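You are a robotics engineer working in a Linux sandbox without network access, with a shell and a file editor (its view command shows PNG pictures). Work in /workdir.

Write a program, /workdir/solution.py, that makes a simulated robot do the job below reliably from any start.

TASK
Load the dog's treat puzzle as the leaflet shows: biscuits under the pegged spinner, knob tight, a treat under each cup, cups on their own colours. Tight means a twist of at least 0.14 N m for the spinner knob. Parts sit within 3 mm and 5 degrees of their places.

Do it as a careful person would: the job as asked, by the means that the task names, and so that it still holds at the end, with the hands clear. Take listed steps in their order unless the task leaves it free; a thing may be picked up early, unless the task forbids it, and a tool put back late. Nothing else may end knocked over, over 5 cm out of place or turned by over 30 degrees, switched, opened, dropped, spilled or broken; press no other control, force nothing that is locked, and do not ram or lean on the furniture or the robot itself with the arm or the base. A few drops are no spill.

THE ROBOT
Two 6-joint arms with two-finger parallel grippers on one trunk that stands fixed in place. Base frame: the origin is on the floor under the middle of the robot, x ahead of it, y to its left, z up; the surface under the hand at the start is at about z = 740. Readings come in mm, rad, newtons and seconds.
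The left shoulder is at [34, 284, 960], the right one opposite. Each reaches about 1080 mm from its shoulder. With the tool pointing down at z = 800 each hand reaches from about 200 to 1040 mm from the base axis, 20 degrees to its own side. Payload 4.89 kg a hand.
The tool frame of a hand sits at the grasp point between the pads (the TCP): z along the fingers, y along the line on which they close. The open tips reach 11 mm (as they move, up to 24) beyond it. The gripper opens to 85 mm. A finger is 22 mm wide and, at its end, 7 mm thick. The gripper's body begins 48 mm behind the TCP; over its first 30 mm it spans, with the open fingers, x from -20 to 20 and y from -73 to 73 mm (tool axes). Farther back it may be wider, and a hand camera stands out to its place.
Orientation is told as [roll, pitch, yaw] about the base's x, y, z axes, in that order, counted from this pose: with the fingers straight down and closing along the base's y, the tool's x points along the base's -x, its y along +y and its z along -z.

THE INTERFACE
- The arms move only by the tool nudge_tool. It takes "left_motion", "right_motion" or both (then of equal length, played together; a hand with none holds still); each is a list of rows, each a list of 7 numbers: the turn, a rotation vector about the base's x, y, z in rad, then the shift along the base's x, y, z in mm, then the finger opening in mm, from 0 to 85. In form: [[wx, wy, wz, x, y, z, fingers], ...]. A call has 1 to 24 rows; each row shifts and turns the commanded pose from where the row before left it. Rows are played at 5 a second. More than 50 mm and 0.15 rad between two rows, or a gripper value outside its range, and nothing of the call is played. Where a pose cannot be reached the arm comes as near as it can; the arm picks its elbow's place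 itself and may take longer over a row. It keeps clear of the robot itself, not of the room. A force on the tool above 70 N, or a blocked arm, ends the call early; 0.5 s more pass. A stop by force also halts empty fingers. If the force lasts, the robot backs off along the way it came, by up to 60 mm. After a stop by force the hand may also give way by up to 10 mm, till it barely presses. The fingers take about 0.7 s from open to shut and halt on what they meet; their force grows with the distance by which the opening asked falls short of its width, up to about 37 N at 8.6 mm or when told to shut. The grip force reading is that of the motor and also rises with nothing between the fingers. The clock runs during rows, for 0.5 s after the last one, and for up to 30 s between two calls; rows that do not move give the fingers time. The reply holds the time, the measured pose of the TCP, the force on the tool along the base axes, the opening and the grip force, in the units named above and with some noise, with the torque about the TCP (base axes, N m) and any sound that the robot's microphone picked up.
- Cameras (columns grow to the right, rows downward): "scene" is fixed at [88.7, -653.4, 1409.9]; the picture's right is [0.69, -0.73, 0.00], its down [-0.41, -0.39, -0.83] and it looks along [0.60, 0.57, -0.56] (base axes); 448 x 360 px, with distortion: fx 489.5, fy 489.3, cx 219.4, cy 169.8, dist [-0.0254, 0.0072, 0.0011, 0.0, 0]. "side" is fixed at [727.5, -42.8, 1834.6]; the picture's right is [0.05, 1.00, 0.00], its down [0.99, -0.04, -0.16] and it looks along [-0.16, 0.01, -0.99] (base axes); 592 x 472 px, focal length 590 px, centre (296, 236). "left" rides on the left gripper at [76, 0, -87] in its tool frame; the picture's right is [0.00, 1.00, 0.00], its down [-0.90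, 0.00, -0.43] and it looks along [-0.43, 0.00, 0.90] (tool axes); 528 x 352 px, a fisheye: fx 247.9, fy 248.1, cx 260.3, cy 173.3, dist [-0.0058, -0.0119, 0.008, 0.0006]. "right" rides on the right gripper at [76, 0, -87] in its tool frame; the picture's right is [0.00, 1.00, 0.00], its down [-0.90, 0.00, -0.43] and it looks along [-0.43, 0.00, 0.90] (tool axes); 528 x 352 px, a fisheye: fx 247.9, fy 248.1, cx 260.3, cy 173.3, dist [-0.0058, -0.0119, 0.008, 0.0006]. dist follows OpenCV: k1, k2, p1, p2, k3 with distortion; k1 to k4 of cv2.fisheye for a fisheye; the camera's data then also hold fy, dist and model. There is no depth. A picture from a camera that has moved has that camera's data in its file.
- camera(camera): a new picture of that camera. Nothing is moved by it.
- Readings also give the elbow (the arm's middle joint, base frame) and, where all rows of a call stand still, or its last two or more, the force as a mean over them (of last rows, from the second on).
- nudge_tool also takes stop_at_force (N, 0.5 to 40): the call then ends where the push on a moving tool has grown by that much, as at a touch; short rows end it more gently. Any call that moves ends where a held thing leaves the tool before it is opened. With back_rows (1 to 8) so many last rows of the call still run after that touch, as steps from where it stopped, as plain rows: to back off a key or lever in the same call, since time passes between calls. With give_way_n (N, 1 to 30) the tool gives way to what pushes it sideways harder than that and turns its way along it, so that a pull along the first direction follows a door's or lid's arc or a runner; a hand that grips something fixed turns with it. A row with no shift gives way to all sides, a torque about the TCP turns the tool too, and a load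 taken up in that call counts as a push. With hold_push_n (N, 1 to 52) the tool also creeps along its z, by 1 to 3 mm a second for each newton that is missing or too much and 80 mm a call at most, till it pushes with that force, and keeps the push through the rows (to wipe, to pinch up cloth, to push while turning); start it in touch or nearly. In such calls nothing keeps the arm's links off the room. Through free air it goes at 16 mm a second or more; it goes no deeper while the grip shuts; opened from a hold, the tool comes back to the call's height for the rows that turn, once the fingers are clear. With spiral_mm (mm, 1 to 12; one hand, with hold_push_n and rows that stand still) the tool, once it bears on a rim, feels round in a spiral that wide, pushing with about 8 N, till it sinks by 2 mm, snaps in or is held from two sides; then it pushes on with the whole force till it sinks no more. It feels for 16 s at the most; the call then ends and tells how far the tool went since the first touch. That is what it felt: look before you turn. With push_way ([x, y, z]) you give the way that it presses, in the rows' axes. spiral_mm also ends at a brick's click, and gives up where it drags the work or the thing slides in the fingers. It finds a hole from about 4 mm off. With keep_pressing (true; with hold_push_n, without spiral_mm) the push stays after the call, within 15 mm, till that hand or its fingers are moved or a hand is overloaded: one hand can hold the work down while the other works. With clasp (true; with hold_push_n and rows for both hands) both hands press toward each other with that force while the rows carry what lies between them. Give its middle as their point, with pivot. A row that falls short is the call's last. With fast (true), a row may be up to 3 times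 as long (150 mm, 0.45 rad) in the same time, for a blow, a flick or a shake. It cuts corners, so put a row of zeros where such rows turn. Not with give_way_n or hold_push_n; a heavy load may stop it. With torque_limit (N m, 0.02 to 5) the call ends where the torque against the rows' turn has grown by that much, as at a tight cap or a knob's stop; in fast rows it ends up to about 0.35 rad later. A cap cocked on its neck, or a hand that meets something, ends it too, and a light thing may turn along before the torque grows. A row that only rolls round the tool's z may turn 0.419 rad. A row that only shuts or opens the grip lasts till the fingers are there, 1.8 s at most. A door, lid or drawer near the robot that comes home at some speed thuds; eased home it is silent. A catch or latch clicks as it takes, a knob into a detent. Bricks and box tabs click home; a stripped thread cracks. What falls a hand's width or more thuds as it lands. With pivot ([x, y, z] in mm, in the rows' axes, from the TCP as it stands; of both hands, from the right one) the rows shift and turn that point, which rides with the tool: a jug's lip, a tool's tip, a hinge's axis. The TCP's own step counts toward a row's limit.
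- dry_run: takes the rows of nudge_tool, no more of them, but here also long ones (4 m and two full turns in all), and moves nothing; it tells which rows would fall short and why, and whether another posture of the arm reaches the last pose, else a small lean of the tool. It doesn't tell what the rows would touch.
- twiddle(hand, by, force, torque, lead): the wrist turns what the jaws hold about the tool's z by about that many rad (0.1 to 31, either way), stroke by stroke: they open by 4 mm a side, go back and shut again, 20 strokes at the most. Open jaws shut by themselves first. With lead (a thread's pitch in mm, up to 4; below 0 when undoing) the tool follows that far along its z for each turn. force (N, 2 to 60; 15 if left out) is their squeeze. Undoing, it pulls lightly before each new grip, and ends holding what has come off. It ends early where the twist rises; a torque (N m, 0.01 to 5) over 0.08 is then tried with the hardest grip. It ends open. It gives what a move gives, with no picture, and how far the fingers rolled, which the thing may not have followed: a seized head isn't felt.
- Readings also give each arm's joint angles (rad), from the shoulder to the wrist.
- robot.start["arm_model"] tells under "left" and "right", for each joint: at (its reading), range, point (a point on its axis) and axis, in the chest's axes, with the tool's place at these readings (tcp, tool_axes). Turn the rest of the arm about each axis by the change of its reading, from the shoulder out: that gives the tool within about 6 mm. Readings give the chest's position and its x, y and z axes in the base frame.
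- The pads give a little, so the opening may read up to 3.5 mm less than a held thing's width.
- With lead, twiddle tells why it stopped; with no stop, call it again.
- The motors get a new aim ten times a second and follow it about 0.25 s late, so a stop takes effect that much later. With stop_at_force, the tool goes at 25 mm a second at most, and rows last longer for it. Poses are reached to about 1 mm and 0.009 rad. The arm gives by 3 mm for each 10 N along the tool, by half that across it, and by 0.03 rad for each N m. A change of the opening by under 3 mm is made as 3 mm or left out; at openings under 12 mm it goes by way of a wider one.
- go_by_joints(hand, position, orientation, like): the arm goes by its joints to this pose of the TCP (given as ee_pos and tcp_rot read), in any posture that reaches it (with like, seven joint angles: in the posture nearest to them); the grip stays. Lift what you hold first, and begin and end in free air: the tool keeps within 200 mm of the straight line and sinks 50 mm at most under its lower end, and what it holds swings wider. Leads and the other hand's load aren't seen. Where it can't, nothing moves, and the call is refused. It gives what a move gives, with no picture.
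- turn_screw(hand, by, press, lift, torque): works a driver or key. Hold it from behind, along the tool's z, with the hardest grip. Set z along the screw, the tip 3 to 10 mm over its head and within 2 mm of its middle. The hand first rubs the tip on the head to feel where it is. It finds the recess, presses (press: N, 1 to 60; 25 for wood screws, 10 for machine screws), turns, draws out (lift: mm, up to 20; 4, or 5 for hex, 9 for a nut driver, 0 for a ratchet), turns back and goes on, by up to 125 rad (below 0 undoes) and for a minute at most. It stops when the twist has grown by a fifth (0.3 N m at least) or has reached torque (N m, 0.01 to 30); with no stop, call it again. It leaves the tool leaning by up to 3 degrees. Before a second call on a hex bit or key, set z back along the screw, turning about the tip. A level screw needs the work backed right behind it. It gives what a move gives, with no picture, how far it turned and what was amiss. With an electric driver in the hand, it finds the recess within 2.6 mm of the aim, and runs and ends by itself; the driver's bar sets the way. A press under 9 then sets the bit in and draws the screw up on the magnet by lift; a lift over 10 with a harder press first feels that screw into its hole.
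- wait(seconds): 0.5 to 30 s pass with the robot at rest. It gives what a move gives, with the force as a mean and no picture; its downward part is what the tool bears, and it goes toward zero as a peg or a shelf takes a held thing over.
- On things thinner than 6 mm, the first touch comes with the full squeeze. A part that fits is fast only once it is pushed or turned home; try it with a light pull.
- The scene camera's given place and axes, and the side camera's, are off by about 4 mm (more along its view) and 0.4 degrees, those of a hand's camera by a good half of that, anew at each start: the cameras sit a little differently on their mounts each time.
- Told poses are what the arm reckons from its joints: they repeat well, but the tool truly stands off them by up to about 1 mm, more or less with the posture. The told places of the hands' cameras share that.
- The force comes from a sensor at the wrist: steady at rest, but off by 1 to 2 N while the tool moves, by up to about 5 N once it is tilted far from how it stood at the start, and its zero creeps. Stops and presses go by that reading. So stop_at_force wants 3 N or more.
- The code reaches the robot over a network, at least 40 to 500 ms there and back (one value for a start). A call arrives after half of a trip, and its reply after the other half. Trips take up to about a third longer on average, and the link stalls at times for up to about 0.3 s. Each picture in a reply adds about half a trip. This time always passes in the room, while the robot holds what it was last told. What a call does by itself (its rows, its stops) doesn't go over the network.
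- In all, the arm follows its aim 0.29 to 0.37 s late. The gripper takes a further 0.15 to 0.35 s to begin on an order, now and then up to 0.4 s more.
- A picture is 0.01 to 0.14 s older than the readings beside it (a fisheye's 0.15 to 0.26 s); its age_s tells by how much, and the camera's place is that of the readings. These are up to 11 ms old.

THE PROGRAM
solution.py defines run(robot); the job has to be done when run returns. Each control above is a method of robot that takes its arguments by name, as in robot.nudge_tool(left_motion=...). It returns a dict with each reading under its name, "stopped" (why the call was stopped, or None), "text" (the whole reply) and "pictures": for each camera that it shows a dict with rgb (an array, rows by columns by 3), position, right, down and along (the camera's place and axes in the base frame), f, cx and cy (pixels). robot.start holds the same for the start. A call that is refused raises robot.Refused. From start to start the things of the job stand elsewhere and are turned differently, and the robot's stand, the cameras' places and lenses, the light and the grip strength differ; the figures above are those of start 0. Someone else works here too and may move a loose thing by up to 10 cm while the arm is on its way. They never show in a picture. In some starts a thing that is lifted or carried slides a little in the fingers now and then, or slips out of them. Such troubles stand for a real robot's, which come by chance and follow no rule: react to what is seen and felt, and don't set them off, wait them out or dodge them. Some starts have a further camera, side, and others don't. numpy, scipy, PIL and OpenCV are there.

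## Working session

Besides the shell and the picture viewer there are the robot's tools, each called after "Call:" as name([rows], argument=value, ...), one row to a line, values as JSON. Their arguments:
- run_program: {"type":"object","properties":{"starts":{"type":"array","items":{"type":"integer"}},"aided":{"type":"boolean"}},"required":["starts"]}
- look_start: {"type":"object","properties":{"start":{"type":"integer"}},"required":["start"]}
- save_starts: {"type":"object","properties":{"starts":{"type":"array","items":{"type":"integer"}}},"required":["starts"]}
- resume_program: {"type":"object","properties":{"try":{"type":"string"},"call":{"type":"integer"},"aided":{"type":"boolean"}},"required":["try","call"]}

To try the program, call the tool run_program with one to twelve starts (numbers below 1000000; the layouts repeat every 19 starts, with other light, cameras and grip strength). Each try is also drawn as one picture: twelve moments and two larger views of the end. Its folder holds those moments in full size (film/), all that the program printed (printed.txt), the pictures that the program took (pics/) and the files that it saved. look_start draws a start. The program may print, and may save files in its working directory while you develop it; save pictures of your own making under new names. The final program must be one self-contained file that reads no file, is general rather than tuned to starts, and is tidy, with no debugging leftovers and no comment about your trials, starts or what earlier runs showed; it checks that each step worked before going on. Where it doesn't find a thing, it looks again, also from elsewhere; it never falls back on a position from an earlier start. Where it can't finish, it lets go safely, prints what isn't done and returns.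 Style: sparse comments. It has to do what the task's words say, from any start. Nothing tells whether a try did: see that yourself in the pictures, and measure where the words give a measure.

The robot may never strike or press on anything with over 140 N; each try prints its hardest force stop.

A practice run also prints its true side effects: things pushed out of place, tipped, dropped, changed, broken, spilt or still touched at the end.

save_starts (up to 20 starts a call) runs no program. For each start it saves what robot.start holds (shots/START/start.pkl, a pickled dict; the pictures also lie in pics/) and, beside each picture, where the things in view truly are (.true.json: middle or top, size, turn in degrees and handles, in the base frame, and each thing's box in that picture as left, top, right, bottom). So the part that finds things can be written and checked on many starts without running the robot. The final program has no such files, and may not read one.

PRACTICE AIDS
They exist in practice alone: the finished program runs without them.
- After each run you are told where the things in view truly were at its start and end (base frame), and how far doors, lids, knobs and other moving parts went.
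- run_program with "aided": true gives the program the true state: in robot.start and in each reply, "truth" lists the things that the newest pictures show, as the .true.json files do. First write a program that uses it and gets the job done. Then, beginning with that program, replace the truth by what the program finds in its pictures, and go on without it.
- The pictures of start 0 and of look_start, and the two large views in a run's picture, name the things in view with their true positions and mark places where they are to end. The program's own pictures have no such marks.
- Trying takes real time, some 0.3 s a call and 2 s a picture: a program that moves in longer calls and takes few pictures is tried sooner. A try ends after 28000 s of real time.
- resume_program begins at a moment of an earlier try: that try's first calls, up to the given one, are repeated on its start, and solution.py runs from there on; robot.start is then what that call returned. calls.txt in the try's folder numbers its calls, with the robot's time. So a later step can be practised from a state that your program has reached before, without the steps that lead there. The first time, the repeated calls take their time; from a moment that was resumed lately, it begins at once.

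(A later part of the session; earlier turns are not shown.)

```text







































































































































































































































































































































































































































































































































































































































































































































































































































































































 calls 160 pics 46

start 37: the program ran to its end; ended at 279 s after 164 calls; force stops 0; side effects: none; picture: runs/012_start37/film.png
truly, at the start (base frame, mm): treat puzzle base middle [840.0, -40.0, 775.0], turned -90.0 degrees; bone biscuit middle [973.0, -64.0, 756.0], turned 103.0 degrees; bone biscuit middle [756.0, 282.0, 756.0], turned 66.0 degrees; bone spinner middle [890.0, 285.0, 755.0], turned -120.0 degrees; lock peg middle [792.0, -414.0, 772.0], turned 124.0 degrees; round treat middle [675.0, -304.0, 748.0], turned 105.0 degrees; red paw cup middle [844.0, -397.0, 766.0], turned -100.0 degrees; round treat middle [674.0, -169.0, 751.0], turned -53.0 degrees; orange paw cup middle [689.0, -110.0, 766.0], turned -90.0 degrees; round treat middle [956.0, -282.0, 756.0], turned -147.0 degrees; blue paw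 cup middle [788.0, -295.0, 766.0], turned 171.0 degrees; spinner knob middle [809.0, 139.0, 759.0], turned 14.0 degrees; grey feeding mat middle [830.0, -40.0, 754.0], turned -90.0 degrees
truly, at the end (base frame, mm): treat puzzle base middle [840.0, -40.0, 775.0], turned -90.0 degrees; bone biscuit middle [876.0, -315.0, 756.0], turned 89.0 degrees; bone biscuit middle [896.0, 280.0, 770.0], turned 90.0 degrees; bone spinner middle [890.0, 285.0, 755.0], turned -120.0 degrees; lock peg middle [792.0, -414.0, 772.0], turned 124.0 degrees; round treat middle [675.0, -304.0, 748.0], turned 105.0 degrees; red paw cup middle [844.0, -397.0, 766.0], turned -100.0 degrees; round treat middle [674.0, -169.0, 751.0], turned -53.0 degrees; orange paw cup middle [689.0, -110.0, 766.0], turned -90.0 degrees; round treat middle [956.0, -282.0, 756.0], turned -147.0 degrees; blue paw cup middle [788.0, -295.0, 766.0], turned 171.0 degrees; spinner knob middle [809.0, 139.0, 759.0], turned 14.0 degrees












































































































































































































































































































































































































































































































































































































































































































































































































































































































































































































































































































































































































































































































































































































































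




































































































































































































































































































































































































































































































































































































































































































































































































































































































































































































































































































































 calls 164 pics 44
```

```bash
cd /workdir; cat > dev/p.sh <<'E'
#!/bin/bash
# p.sh run [from] [n]: notes without empty picture lines
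f=/workdir/runs/$1/notes.txt; [ -f $f ] || f=/workdir/runs/$1/printed.txt
grep -v '^$' $f | grep -v "^  \[pic [0-9]* call [0-9]* [a-z]*\] $" | grep -v "seen .* \(-0\.[0-9]*\|0\.[0-3][0-9]*\)$" | tail -n +${2:-1} | head -n ${3:-60} | cut -c1-${4:-170}
E
chmod +x dev/p.sh; dev/p.sh 012_start22 15 50; echo; dev/p.sh 012_start25 15 22
```

```text
  seen red [ 701.04 -102.31  765.83] 1.0 0.87
  seen biscuit [790.21 231.21 755.79] 1.0 0.76
move biscuit left 5.99 direct 45.7 True [ 0.    0.   24.82] [ 0.  0. -1.]
pregrasp biscuit 0.77 [-0.13 -0.36 -0.  ] -0.75
grip biscuit 42.9 [ 0.25 -0.74 -0.42] 21.8
  [pic 18 call 51 left] biscuit [841, 100, 788] y180 t0
hold biscuit 0.69 [-0.52  0.44  0.16] [ 0.02 -0.07 -0.05]
wide biscuit 0.92 [-2.85  0.28  3.84] [ 0.01 -0.52 -0.14]
base 0.55 [ 0.63  0.4  -0.01] -0.24
ease biscuit [-0.    0.2   0.52] [-0.1  0.   0.8]
  [pic 19 call 59 left] biscuit [841, 102, 766] y180 t0
base 0.83 [-0.83 -0.57  0.45] 0.3
seated biscuit 0.8 [-0.9   2.61 -0.06] [-0.02 -0.1  -0.26]
off biscuit [-0.91  2.62] -0.27
  [pic 21 call 67 left] biscuit [842, 99, 766] y-180 t0
base 0.83 [ 0.12  0.11 -0.14] 0.05
seated biscuit 0.79 [-0.44 -0.01 -0.06] [ 0.06 -0.22  0.19]
off biscuit [-0.47 -0.02] 0.15
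  seen biscuit [954.91 314.23 754.9 ] 1.0 0.77
move biscuit left 6.2 direct 45.7 True [ 0.    3.48 23.06] [-0.   -0.15 -0.99]
pregrasp biscuit 0.79 [-0.03 -0.27 -0.  ] -0.04
grip biscuit 42.1 [-0.14  0.28 -0.77] 13.0
  [pic 26 call 83 left] biscuit [841, -13, 788] y180 t0
hold biscuit 0.44 [-0.27 -0.    0.1 ] [-0.   -0.01 -0.01]
wide biscuit 0.74 [-3.62  0.21  4.88] [-0.02 -4.69 -0.24]
base 0.77 [ 0.11  0.5  -0.29] -0.04
ease biscuit [0.28 0.28 9.23] [-0.2  0.4  0.9]
  [pic 27 call 87 left] biscuit [841, -9, 792] y180 t5
hold biscuit 0.82 [0.05 0.07 0.03] [ 0.01  0.   -0.02]
wide biscuit 0.83 [-0.51  0.03  0.87] [-0.01  0.97 -0.12]
base 0.76 [0.55 0.37 0.03] -0.06
ease biscuit [-0.2  -0.63  0.74] [-0.4 -0.9  0.9]
  [pic 28 call 95 left] biscuit [841, -11, 766] y179 t0
base 0.86 [-0.97 -0.92  0.44] 0.07
seated biscuit 0.78 [-1.58  2.58 -0.08] [ 0.3  -0.12 -0.25]
off biscuit [-1.61  2.56] -0.3
  [pic 30 call 103 left] biscuit [842, -13, 766] y179 t0
base 0.9 [ 0.14 -0.07 -0.49] -0.04
seated biscuit 0.79 [-0.25  0.28  0.19] [-0.09  0.12 -0.01]
off biscuit [-0.18  0.26] 0.09
  seen spinner [676.63 213.88 753.42] 0.99 0.53
  seen peg [959.82 133.42 778.78] -1.0 0.4
Stopped: no spinner was found. Not done: spinner, knob, peg, treat, treat, treat, blue, orange, red.
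 calls 156 pics 53

  seen biscuit [807.88 252.85 755.57] 1.0 0.8
move biscuit left 5.99 direct 45.7 True [ 0.    0.   24.82] [ 0.  0. -1.]
pregrasp biscuit 0.86 [-0.19 -0.71 -0.  ] 0.38
grip biscuit 41.9 [ 0.18 -0.57 -0.21] 13.6
  [pic 18 call 51 left] biscuit [789, 165, 788] y179 t0
hold biscuit 0.62 [-0.67  0.23  0.15] [ 0.01 -0.06 -0.03]
wide biscuit 0.84 [-3.65  0.11  4.46] [-0.   -1.33  0.09]
base 0.52 [ 0.58 -0.91  0.18] -0.4
Trying again: the base has moved
  [pic 19 call 53 left] biscuit [805, 274, 775] y-90 t1
hold biscuit 0.86 [-0.06  0.1  -0.  ] [ 0.02  0.01 -0.03]
wide biscuit 0.85 [-0.4   0.03  0.5 ] [ 0.02  0.75 -0.32]
  [pic 20 call 61 left] biscuit [805, 274, 756] y-90 t0
base 0.85 [-0.04 -0.64  0.58] 0.09
seated biscuit 0.0 [0. 0. 0.] [ 0.  0. -0.]
  seen biscuit [804.24 272.8  757.62] 0.96 0.58
move biscuit left 6.06 direct 45.7 False [ 0.    0.   24.82] [ 0.  0. -1.]
pregrasp biscuit 0.49 [-0.58 -0.65 -0.  ] -10.17
grip biscuit 38.4 [-0.29 -0.11 -0.35] 0.2
Trying again: the biscuit is not between the fingers
  [pic 25 call 78 left] biscuit [804, 271, 756] y-90 t0
base 0.85 [ 0.23 -0.19  0.12] -0.01
```

```bash
cd /workdir; ls; ls dev dev/parts runs; wc -l dev/parts/* dev/debug.py; cat dev/build.sh dev/p.sh dev/debug.py
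```

```text
dev
pics
runs
shots
solution.py
start0
v
dev:
build.sh
cam0.py
collect.py
data
debug.py
ed.py
eng.py
lib0.py
meas.py
mont.py
off.py
p.sh
parts
px.pkl
replay.py
t1.py
t10.py
t11.py
t12.py
t13.py
t14.py
t2.py
t3.py
t4.py
t5.py
t6.py
t7.py
t8.py
t9.py
truth.py

dev/parts:
a_geom.py
b_models.py
c_vision.py
d_arm.py
e_world.py
f_plan.py
g_job.py

runs:
002_start0
003_start0
005_start0
006_start0
007_start3
008_start3
009_start3
010_start16
010_start17
010_start18
010_start3
010_start4
010_start5
010_start8
010_start9
011_start0
011_start4
012_start19
012_start20
012_start21
012_start22
012_start24
012_start25
012_start27
012_start28
012_start29
012_start34
012_start35
012_start37
   94 dev/parts/a_geom.py
   94 dev/parts/b_models.py
  310 dev/parts/c_vision.py
  131 dev/parts/d_arm.py
  203 dev/parts/e_world.py
  151 dev/parts/f_plan.py
  368 dev/parts/g_job.py
   34 dev/debug.py
 1385 total
#!/bin/bash
cd /workdir/dev
if [ "$1" = final ]; then python strip.py; else cat parts/*.py debug.py > ../solution.py; fi
python -m pyflakes ../solution.py 2>/dev/null; python -c "import ast;ast.parse(open('/workdir/solution.py').read())"; wc -l ../solution.py
#!/bin/bash
# p.sh run [from] [n]: notes without empty picture lines
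f=/workdir/runs/$1/notes.txt; [ -f $f ] || f=/workdir/runs/$1/printed.txt
grep -v '^$' $f | grep -v "^  \[pic [0-9]* call [0-9]* [a-z]*\] $" | grep -v "seen .* \(-0\.[0-9]*\|0\.[0-3][0-9]*\)$" | tail -n +${2:-1} | head -n ${3:-60} | cut -c1-${4:-170}


# ================= development overlay (not part of the final program)
import time as _time, pickle as _pickle, traceback as _traceback
np.set_printoptions(suppress=True, precision=2, linewidth=200)
_run = run
class _Spy:
    def __init__(s, robot):
        s.r, s.start, s.Refused, s.log, s.last, s.npic = robot, robot.start, robot.Refused, [], {}, 0
    def __getattr__(s, name):
        def f(**kw):
            t0 = _time.time(); o = getattr(s.r, name)(**kw)
            rec = {k: v for k, v in o.items() if k not in ('pictures',)}
            rec['pictures'] = {c: dict(p, rgb=cv2.imencode('.png', p['rgb'])[1]) for c, p in o.get('pictures', {}).items()}
            rec['real'] = (t0, _time.time(), _time.process_time())
            s.log.append((name, kw, rec))
            if name == 'camera':
                s.npic += 1
                ch = []
                for t in o.get('truth', []):
                    if 'centre' not in t or 'leaflet' in t['name']: continue
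                    key = (t['name'], tuple(t['centre']), t['yaw'], t['tilt'])
                    if key not in s.last:
                        s.last[key] = 1; ch.append(f"{t['name'].split()[0] if 'cup' in t['name'] else t['name'].split()[-1]} {[int(c) for c in t['centre']]} y{t['yaw']:.0f} t{t['tilt']}")
                print(f'  [pic {s.npic} call {len(s.log)} {kw["camera"]}]', '; '.join(ch))
            return o
        return f
def run(robot):
    spy = _Spy(robot)
    try: _run(spy)
    except Exception: _traceback.print_exc(file=__import__('sys').stdout)
    st = {k: v for k, v in robot.start.items() if k != 'pictures'}
    _pickle.dump((st, spy.log), open('log.pkl', 'wb'))
    print('\n' * 3000, 'calls', len(spy.log), 'pics', spy.npic)
```

```bash
cd /workdir; cat dev/parts/a_geom.py dev/parts/b_models.py dev/parts/c_vision.py
```

```text
"""Loads the dog's treat puzzle: biscuits, spinner, knob, peg, treats, cups.

Parts are found with the hand cameras by fitting outline models. Poses are 4x4 matrices in mm.
"""
from functools import lru_cache
from itertools import product

import cv2
import numpy as np
from scipy import ndimage
from scipy.spatial.transform import Rotation

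PI = np.pi
UP = np.array([0.0, 0.0, 1.0])
HANDS = ("left", "right")


class Trouble(Exception):
    """A step did not work, but may be tried again."""


class Hopeless(Exception):
    """The job cannot go on."""


def note(*items):
    print(*(np.round(i, 2) if isinstance(i, (float, np.floating, np.ndarray)) else i for i in items))


# ---------------------------------------------------------------- geometry

def pose(at=(0, 0, 0), turn=(0, 0, 0)):
    T = np.eye(4)
    T[:3, :3] = Rotation.from_rotvec(np.array(turn, float)).as_matrix()
    T[:3, 3] = at
    return T


def shift(x=0.0, y=0.0, z=0.0):
    return pose((x, y, z))


def spin(angle):
    return pose(turn=(0, 0, angle))


def inv(T):
    return np.linalg.inv(T)


def apply(T, points):
    return np.asarray(points) @ np.swapaxes(T[..., :3, :3], -1, -2) + T[..., None, :3, 3]


def rotvec(T):
    return Rotation.from_matrix(T[:3, :3]).as_rotvec()


def norm(v):
    return np.linalg.norm(v, axis=-1)


def unit(v):
    return v / (norm(v)[..., None] + 1e-12)


def wrap(angle, period=2 * PI):
    return (angle + period / 2) % period - period / 2


def heading(T):
    return np.arctan2(T[1, 0], T[0, 0])


def circle(r, z, x=0.0, y=0.0, n=48, ry=None):
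    a = np.arange(n) * 2 * PI / n
    return np.c_[x + r * np.cos(a), y + (ry or r) * np.sin(a), np.full(n, float(z))]


def lathe(profile, x=0.0, y=0.0):
    return np.vstack([circle(r, z, x, y) for r, z in profile])


def oblong(hx, hy, z, x=0.0, corner=0.01):
    a = np.linspace(0, PI / 2, 5)
    return np.vstack([np.c_[x + sx * (hx - corner) + corner * np.cos(a + k * PI / 2),
                            sy * (hy - corner) + corner * np.sin(a + k * PI / 2), np.full(5, float(z))]
                      for k, (sx, sy) in enumerate([(1, 1), (-1, 1), (-1, -1), (1, -1)])])


def lattice(xs, ys, zs):
    return np.array([(x, y, z) for x in xs for y in ys for z in zs], float)


# ---------------------------------------------------------------- models

class Shape:
    """Convex solids with their colours, and marks (loop, +1 if light or -1 if dark) on faces."""

    def __init__(self, solids, colours, marks=(), step=1.5, slab=False):
        self.solids, self.marks, self.step, self.slab = solids, marks, step, slab
        self.colours = [colours] * len(solids) if isinstance(colours, str) else colours
        self.points = np.vstack(solids)
        self.core = np.ptp(self.points, axis=0).min() / 2


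def bone(colour, half, x, y, r, waist, holes=(), step=1.5):
    lobes = [lathe([(r, -half), (r, half - 0.4), (r - 0.4, half)], a * x, b * y) for a in (-1, 1) for b in (-1, 1)]
    marks = [(circle(radius, s * half, at), -1) for at, radius in holes for s in (-1, 1)]
    return Shape(lobes + [lattice([-x, x], [-waist, waist], [-half, half])], colour, marks, step)


def cup(colour):
    return Shape([lathe([(20.9, -18), (20.5, 15.2), (18.3, 18)])], colour, step=2)


def base_shape(collars):
    slab = np.vstack([oblong(140, 88, z, corner=12) for z in (-BASE_HEIGHT, -0.4)])
    rings = [lathe([(16.6, 0), (16.6, 8.7), (15.2, 10)], *at) for at in COLLARS]
    post = [lathe([(7, 0), (7, 14), (6, 15)], POST), lathe([(3.8, 15), (3.8, 25.2), (3, 26)], POST)]
    marks = [(oblong(13.05, 26, 0, x, 1), -1) for x in WELLS] + [(circle(5.15, 0, PEG_HOLE), -1)]
    return Shape([slab] + rings + post, ["base", *collars, "knob", "knob"], marks, 2.5, slab=True)


# The frames of base and mat lie in the middle of their top faces; the base's x points to the collars.
BASE_HEIGHT = 28.0
POST, PEG_HOLE, WELLS = -40.0, -8.0, (-96.0, 16.0)
COLLARS = [(98.0, 55.0), (98.0, 0.0), (98.0, -55.0)]
MAT_HALF, MAT_THICKNESS, TABLE_HEIGHT = (380.0, 145.0), 8.0, 740.0
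HOLDER, LEAFLET_FOOT = (189.4, 95.2, 10.0), 163.0
CUPS = ("blue", "orange", "red")
BONES = ("biscuit", "spinner")
REVERSIBLE = (*BONES, "treat")
COUNTS = {"biscuit": 2, "spinner": 1, "knob": 1, "peg": 1, "treat": 3, "blue": 1, "orange": 1, "red": 1}
SHAPES = {
    "biscuit": bone("biscuit", 8, 16.7, 4.0, 6.15, 6.3, step=1.2),
    "spinner": bone("spinner", 7, 56, 15, 20.9, 18, [(0, 7.3), (-32, 5.15), (32, 5.15)], 2.5),
    "knob": Shape([lathe([(10, -11), (10, -4.5)]), lathe([(14.9, -4.5), (14.9, 9.5), (13.4, 11)])], "knob",
                  [(circle(4.5, -11), -1)]),
    "peg": Shape([lathe([(3.5, -24.5), (4.5, -23.3), (4.5, 2.7)]), lathe([(8, 2.7), (8, 22.5), (6, 24.5)])], "peg"),
    "treat": Shape([lathe([(8.1, -8.5), (10, -6.6), (10, 6.6), (8.1, 8.5)])], "treat", step=1.0),
    "holder": Shape([lathe([(12, -10), (12, 9), (11, 10)])], "wood", [(circle(5, 10), -1)]),
    "mat": Shape([np.vstack([oblong(*MAT_HALF, z, corner=12) for z in (-MAT_THICKNESS, 0)])], "grey", step=8),
    **{colour: cup(colour) for colour in CUPS},
}
# Least and greatest area that a part shows, in square mm.
SILHOUETTES = {"biscuit": (650, 1150), "spinner": (6000, 9500), "knob": (560, 900), "peg": (200, 640),
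               "treat": (310, 450), **{colour: (1350, 2000) for colour in CUPS}}
PAW = [(0, -4.3, 5.8, 5.0)] + [(s * x, y, 2.5, 3.2) for s in (-1, 1) for x, y in ((2.85, 6.4), (7.9, 2.0))]

# Hue (degrees) and saturation once the mat has been balanced to grey.
COLOURS = {"wood": (58, 0.125), "knob": (70, 0.087), "spinner": (72, 0.32), "biscuit": (40, 0.21),
           "orange": (34, 0.32), "treat": (20, 0.22), "red": (4, 0.41), "blue": (-117, 0.25),
           "peg": (-61, 0.26), "base": (179, 0.25)}

DOWN = np.diag([-1.0, 1.0, -1.0, 1.0])
LENS = np.array([76.0, 0.0, -87.0])
OPEN = 85.0


def tip_reach(opening):
    """How far the fingertips stand beyond the TCP."""
    return np.sqrt(57.5 ** 2 - (opening / 2 - 5.5) ** 2) - 33.0


def finger_blocks(opening):
    """Fingers, links and palm as point sets in the tool frame, each spanning a convex block."""
    tip, face = tip_reach(opening), opening / 2

    def block(half, lower, upper):
        rims = [lattice(np.linspace(-half, half, 5), np.linspace(y0, y1, 3), [z]) for y0, y1, z in (lower, upper)]
        return np.linspace(*rims, int(abs(upper[2] - lower[2]) / 6) + 2).reshape(-1, 3)

    side = [block(11, (face, face + 7, tip), (face, face + 15, tip - 36)),
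            block(13.5, (face + 1, face + 16, tip - 37), (face + 3, face + 32, tip - 54)),
            block(19.5, (face + 1, face + 32, tip - 46), (6, 62, -85))]
    return side + [b * [1, -1, 1] for b in side] + [block(22, (-36, 36, -70), (-36, 36, -80))]


@lru_cache(None)
def hand_points(least, most):
    """The whole hand with its camera and wrist, swept between two openings."""
    blocks = finger_blocks(least)[0:4:3] + finger_blocks(most)
    camera = lattice(np.linspace(30, 102, 7), np.linspace(-22, 22, 5), [-76, -100, -130])
    wrist = [circle(46, z, n=16) for z in (-95, -130, -170)] + [circle(65, z, n=16) for z in (-210, -290)]
    return np.vstack([*blocks, camera, *wrist]).astype(np.float32)


# ---------------------------------------------------------------- vision

def chroma(rgb):
    total = rgb.sum(-1) + 10
    return (rgb[..., 0] - rgb[..., 1]) / total, (rgb[..., 1] - rgb[..., 2]) / total


def tint(colour):
    hue, full = COLOURS[colour]
    return full * np.array([np.cos(np.radians(hue)), np.sin(np.radians(hue))])


def likeness(rgb, colour):
    """0 to 1: how well pixels match a colour, whatever their brightness."""
    u, v = chroma(rgb)
    if colour == "grey":
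        return np.clip((0.08 - np.hypot(u, v)) / 0.04, 0, 1)
    if colour in CUPS:
        gloss = 1 + np.clip((rgb.min(-1) - 70) / 110, 0, 0.7) * (rgb.max(-1) > 215)
        u, v = gloss * u, gloss * v
    full, (a, b), wood = COLOURS[colour][1], unit(tint(colour)), tint("wood")
    along, across = u * a + v * b, v * a - u * b
    like = (np.exp(-0.5 * (across / (0.012 + 0.1 * full)) ** 4)
            * np.clip(4 * along / full - 1.3, 0, 1) * np.clip((1.3 * full + 0.06 - along) / 0.04, 0, 1))
    if colour == "wood":
        return like
    away = (tint(colour) - wood) / norm(tint(colour) - wood) ** 2
    return like * np.clip(2.5 * ((u - wood[0]) * away[0] + (v - wood[1]) * away[1]) - 0.7, 0, 1)


class Camera:
    """What is learnt about a hand camera: its mount's error, its offset from the arm's readings, its colours."""

    def __init__(self):
        self.mount, self.gain = np.zeros(6), np.ones(3, np.float32)
        self.offset, self.pictures = np.zeros(3), 0


class View:
    """One fisheye picture, with the pixels that the hand's own fingers hide."""

    def __init__(self, picture, camera, tool, opening):
        self.camera = camera
        camera.pictures += 1
        camera.offset += (picture["position"] - apply(tool, [LENS])[0] - camera.offset) / camera.pictures
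        self.rgb = np.array(picture["rgb"], np.float32)
        self.rgb += np.maximum(self.rgb - 190, 0) ** 2 / 130  # undoes the squeezing of highlights
        axes = np.array([picture[k] for k in ("right", "down", "along")]).T
        self.told = pose(picture["position"], Rotation.from_matrix(axes).as_rotvec())
        self.focal = np.array([picture["f"], picture["fy"]])
        self.centre = np.array([picture["cx"], picture["cy"]]) + 0.3
        self.lens = [*picture["dist"][::-1], 1]
        rows, columns = np.indices(self.rgb.shape[:2])
        self.blind = (np.hypot(columns - self.centre[0], rows - self.centre[1]) > 255).astype(np.uint8)
        self.blind[:2] = self.blind[-55:] = 1
        self.blind |= self.stencil([apply(tool, block) for block in finger_blocks(opening)], 1 if camera.mount.any() else 9)

    @property
    def T(self):
        return shift(*-self.camera.offset) @ self.told @ pose(self.camera.mount[:3], self.camera.mount[3:])

    @property
    def eye(self):
        return self.T[:3, 3]

    def pixels(self, Q):
        r = np.hypot(Q[..., 0], Q[..., 1]) + 1e-9
        t = np.arctan2(r, Q[..., 2])
        return self.centre + self.focal * Q[..., :2] * (t * np.polyval(self.lens, t * t) / r)[..., None]

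    def project(self, points):
        return self.pixels(apply(inv(self.T), points))

    def ray(self, pixel):
        m = (pixel - self.centre) / self.focal
        t = norm(m)
        for _ in range(4):
            t = norm(m) / np.polyval(self.lens, t * t)
        return self.T[:3, :3] @ np.r_[unit(m) * np.sin(t), np.cos(t)]

    def sample(self, grid):
        grid = grid.astype(np.float32)
        return np.maximum(cv2.remap(self.rgb, grid[..., 0], grid[..., 1], cv2.INTER_CUBIC), 0) * self.camera.gain

    def stencil(self, solids, grow):
        mask = np.zeros(self.rgb.shape[:2], np.uint8)
        for solid in solids:
            cv2.fillConvexPoly(mask, cv2.convexHull(self.project(solid).round().astype(np.int32)), 1)
        return cv2.dilate(mask, np.ones((2 * grow + 1,) * 2, np.uint8))

    def shows(self, pixels, blind=None):
        blind = self.blind if blind is None else blind
        at = np.clip(pixels.round().astype(int), 0, np.array(blind.shape[::-1]) - 1)
        return blind[at[..., 1], at[..., 0]] == 0

    def blobs(self, colour, scale):
        """Patches of a colour as (ray, solid angle, saturation, cut off); scale is the least width in px."""
        rgb = cv2.blur(self.rgb, (2, 2)) * self.camera.gain
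        mask = ((likeness(rgb, colour) > 0.5) & (self.blind == 0)).astype(np.uint8)
        kernel = cv2.getStructuringElement(cv2.MORPH_ELLIPSE, (scale, scale))
        if colour in CUPS or colour in ("spinner", "knob"):
            mask = ndimage.binary_fill_holes(cv2.morphologyEx(mask, cv2.MORPH_CLOSE, kernel)).astype(np.uint8)
        count, labels, stats, middles = cv2.connectedComponentsWithStats(cv2.morphologyEx(mask, cv2.MORPH_OPEN, kernel))
        cut = set(labels[cv2.dilate(self.blind, np.ones((5, 5), np.uint8)) > 0])
        return [(self.ray(middles[k] - 0.5), stats[k, 4] / self.focal.prod(),
                 np.percentile(np.hypot(*chroma(rgb[labels == k])), 70), k in cut)
                for k in range(1, count) if stats[k, 4] > 25]


def walk(loop, step):
    """Evenly spaced points along a closed loop, with their directions."""
    edges = np.roll(loop, -1, 0) - loop
    run = np.r_[0, np.cumsum(norm(edges))]
    n = max(int(run[-1] / step), 16)
    s = (np.arange(n) + 0.5) * run[-1] / n
    k = np.searchsorted(run, s) - 1
    return loop[k] + unit(edges[k]) * (s - run[k])[:, None], unit(edges[k])


def outline(shape, eye):
    """The shape's visible contour points and directions, with the index of their solid or mark."""
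    ahead = unit(unit(shape.points - eye).mean(0))
    right = unit(np.cross(ahead, np.eye(3)[np.argmin(abs(ahead))]))
    plane = np.array([right, np.cross(ahead, right)]).T

    def flat(P):
        return (P - eye) @ plane / np.maximum((P - eye) @ ahead, 1)[:, None]

    loops = [s[cv2.convexHull(np.float32(1000 * flat(s)), returnPoints=False)[:, 0]] for s in shape.solids]
    hulls = [flat(loop) for loop in loops]
    solids = len(loops)
    loops += [loop[::-1] if eye[2] > loop[0, 2] else loop for loop, _ in shape.marks]
    points, ways = zip(*[walk(loop, shape.step) for loop in loops])
    part = np.concatenate([np.full(len(p), i) for i, p in enumerate(points)])
    points, ways = np.vstack(points), np.vstack(ways)
    marked = part >= solids
    keep = ~marked | ((eye[2] - points[:, 2]) * np.sign(points[:, 2] + 0.01) > 0.35 * norm(eye - points))
    seen = flat(points)
    for i in range(shape.slab, solids):
        edge = unit(np.roll(hulls[i], -1, 0) - hulls[i])
        inward = np.c_[-edge[:, 1], edge[:, 0]]
        covered = (seen @ inward.T - (hulls[i] * inward).sum(1)).min(1) > -0.005
        keep &= ~(covered & (part != i) & (~marked | shape.slab))
    return points[keep], ways[keep], part[keep]


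def find_edges(view, shape, T, reach, blind, ground):
    """Looks across the projected outline for the true edge; gives points, normals, pixels, quality."""
    C = inv(view.T) @ T
    points, ways, part = outline(shape, inv(C)[:3, 3])
    at = view.pixels(apply(C, points))
    way = unit(view.pixels(apply(C, points + 0.1 * ways)) - at)
    normal = np.c_[way[:, 1], -way[:, 0]]
    shown = view.shows(at, blind) & view.shows(at + 2 * normal, blind) & view.shows(at - 2 * normal, blind)
    if ground:
        shown &= ground.depth(apply(T, points)[:, None], (0,))[0] < 4
    points, part, at, normal = points[shown], part[shown], at[shown], normal[shown]
    if not len(at):
        return points, normal, at, np.zeros(0)
    t = np.arange(-reach - 3, reach + 3.1, 0.5)
    rgb = view.sample(at[:, None] + t[:, None] * normal[:, None])

    def fall(signal):
        total = np.cumsum(signal, 1)
        return ((total[:, 5:-5] - total[:, :-10]) - (total[:, 10:] - total[:, 5:-5])) / 5

    step = np.zeros((len(at), len(t) - 10))
    for i in np.unique(part):
        own = rgb[part == i]
        if i < len(shape.solids):
            step[part == i] = fall(likeness(own, shape.colours[i]))
        else:
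            around = likeness(own, shape.colours[0])[:, 10:]
            step[part == i] = np.clip(2.5 * shape.marks[i - len(shape.solids)][1] * fall(np.log(own.sum(-1) + 20)), 0, 1) * around
    t = t[5:-5] + 0.25
    slope = norm(rgb[:, 7:-3] - rgb[:, 4:-6]) + 1e-6
    n = np.arange(len(at))
    k = (np.clip(step, 0, 1) ** 2 * np.sqrt(slope) * np.exp(-0.3 * (t / reach) ** 2))[:, 1:-1].argmax(1) + 1
    quality = np.clip(step[n, k], 0, 1)
    for _ in range(2):
        k = np.clip(k + (slope[n, k + 1] > slope[n, k]) - (slope[n, k - 1] > slope[n, k]), 1, len(t) - 2)
    a, b, c = slope[n, k - 1], slope[n, k], slope[n, k + 1]
    offset = t[k] + np.clip(0.25 * (a - c) / np.minimum(a - 2 * b + c, -1e-6), -0.5, 0.5)
    return points, normal, at + offset[:, None] * normal, np.clip(2.5 * quality - 0.4, 0, 1)


FREE = (30, 30, 10, 0.4, 0.4, 0.6)
FLAT = (30, 30, 0.02, 2e-4, 2e-4, 0.6)
UPRIGHT = (30, 30, 20, 2e-4, 2e-4, 0.6)
COARSE, FINE = (12, 8, 5, 3, 2, 1.5), (5, 3, 2, 1.5)
MOUNT_SLACK = np.array([3, 3, 3, 0.005, 0.005, 0.005])


def fit(shape, T, views, slack=FREE, reaches=FINE, axes=np.eye(3), covers=(), ground=None, calibrate=False):
    """Moves a shape onto its outlines in the views; returns the pose and the share of outline matched.

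    slack limits the shift and turn along the given axes; covers and ground hide parts of the shape.
    With calibrate, the mount of the views' camera is corrected too.
    """
    blinds = [view.blind | view.stencil(covers, 2) if len(covers) else view.blind for view in views]
    start, move, mount = T, np.zeros(6), views[0].camera.mount
    stiff = 1 / np.r_[slack, MOUNT_SLACK if calibrate else []] ** 2
    score = 0.0
    for reach in reaches:
        found = [find_edges(view, shape, T, reach, blind, ground) for view, blind in zip(views, blinds)]
        quality = np.concatenate([edges[3] for edges in found])
        if quality.sum() < 8:
            return T, 0.0
        for _ in range(3):
            J, miss = [], []
            for view, (points, normal, target, _) in zip(views, found):
                C, P = view.T, apply(T, points)
                Q = apply(inv(C), P)
                here = view.pixels(Q)
                g = ((view.pixels(Q + 0.01 * np.eye(3)[:, None]) - here) * normal).sum(-1).T / 0.01
                world = g @ C[:3, :3].T
                J.append(np.c_[world @ axes, np.cross(P - T[:3, 3], world) @ axes, -g, -np.cross(Q, g)])
                miss.append(((here - target) * normal).sum(1))
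            J, miss = np.vstack(J)[:, :len(stiff)], np.concatenate(miss)
            weight = quality / (1 + (miss / (0.35 * reach)) ** 2) / max(0.5 * reach, 1) ** 2
            state = np.r_[move, mount][:len(stiff)]
            change = -np.linalg.solve(J.T * weight @ J + np.diag(stiff), J.T @ (weight * miss) + stiff * state)
            move += change[:6]
            if calibrate:
                mount += change[6:]
            T = pose(start[:3, 3] + axes @ move[:3], axes @ move[3:]) @ shift(*-start[:3, 3]) @ start
        score = float(np.mean(quality * np.exp(-0.5 * (miss / 0.9) ** 2)))
    return T, score


def read_paw(T, views):
    """Turns a cup's pose so that the toes of its paw print point along y; also tells how clear it is."""
    radius, angle = np.meshgrid(np.arange(1, 13), np.radians(np.arange(360)), indexing="ij")
    x, y = radius * np.cos(angle), radius * np.sin(angle)
    paw = np.any([np.hypot((x - a) / ra, (y - b) / rb) < 1 for a, b, ra, rb in PAW], 0) * np.sqrt(radius)
    paw = paw - paw.mean()
    best = (0.0, 0)
    for view in views:
        grid = view.project(apply(T, np.stack([x, y, 0 * x + 18], -1)))
        if unit(view.eye - T[:3, 3]) @ T[:3, 2] < 0.35 or not view.shows(grid).all():
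            continue
        white = view.sample(grid).min(-1)
        white = (white - np.percentile(white, 20)) * np.sqrt(radius)
        white -= white.mean()
        match = np.fft.irfft(np.fft.rfft(white) * np.conj(np.fft.rfft(paw))).sum(0)
        best = max(best, (match.max() / (norm(white.ravel()) * norm(paw.ravel()) + 1e-9), match.argmax()))
    return T @ spin(np.radians(best[1])), best[0]


def best_rectangle(views, half, z, value, turns):
    """Pose of the level rectangle with high values inside and low ones around, from a plan view."""
    cell, origin = 4.0, np.array([300.0, -700.0])
    x, y = origin[:, None, None] + cell * np.indices((230, 350))
    total, count = np.zeros(x.shape), np.zeros(x.shape)
    for view in views:
        grid = view.project(np.stack([x, y, 0 * x + z], -1))
        weight = view.shows(grid) / np.hypot(np.hypot(x - view.eye[0], y - view.eye[1]), 300) ** 4 * 1e10
        total += weight * value(view.sample(grid))
        count += weight
    plan = np.float32(total / (count + 0.02))
    size = np.round(2 * np.array(half[::-1]) / cell).astype(int) | 1
    best = (-np.inf, None)
    for turn in turns:
        M = cv2.getRotationMatrix2D((175, 115), -np.degrees(turn), 1) + [[0, 0, 35], [0, 0, 95]]
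        turned = cv2.warpAffine(plan, M, (420, 420))
        inner, outer = (cv2.boxFilter(turned, -1, tuple(map(int, s)), normalize=False) for s in (size, size + 10))
        score = inner / size.prod() - (outer - inner) / ((size + 10).prod() - size.prod())
        row, column = np.unravel_index(score.argmax(), score.shape)
        if score.max() > best[0]:
            at = origin + cell * (cv2.invertAffineTransform(M) @ [column, row, 1])[::-1]
            best = (score.max(), pose((*at, z), (0, 0, turn)))
    return best[1], best[0]


def rests(kind):
    """The ways in which a part can lie on a flat surface."""
    side, over = pose(turn=(PI / 2, 0, 0)), pose(turn=(PI, 0, 0))
    if kind == "spinner":
        return [spin(k * PI / 5) for k in range(5)]
    if kind == "biscuit":
        return [spin(k * PI / 4) @ T for T in (np.eye(4), side) for k in range(4)]
    if kind == "treat":
        return [np.eye(4)] + [spin(k * PI / 4) @ side for k in range(4)]
    return [np.eye(4), over] + [spin(k * PI / 3) @ side for k in range(6)]


def recognise(kind, at, views, floor):
    """Best pose of a part near a point, out of all the ways it can lie; floor gives surface heights."""
    shape = SHAPES[kind]

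    def judged(T, score):
        points = apply(T, shape.points)
        sunk = np.percentile(floor(points) - points[:, 2], 98)
        doubt = 0.03 * np.clip(abs(sunk) - 2, 0, 5) + 0.04 * (abs(T[2, 2]) < 0.7)
        if kind in CUPS:
            T, paw = read_paw(T, views)
            doubt += 0.15 * (paw < 0.7) + 0.1 * (paw < 0.7 and T[2, 2] > 0.7)
        elif kind in ("knob", "peg"):
            doubt += 0.06 * (T[2, 2] < -0.7)
        return T, score - doubt

    tried = []
    for rest in rests(kind):
        tried.append(judged(*fit(shape, shift(*at) @ rest, views, FREE, (10, 6, 3, 2))))
        if tried[-1][1] > 0.8 and kind != "treat":
            break
    tried.sort(key=lambda pair: -pair[1])
    return max((judged(*fit(shape, T, views)) for T, _ in tried[:3]), key=lambda pair: pair[1])
```

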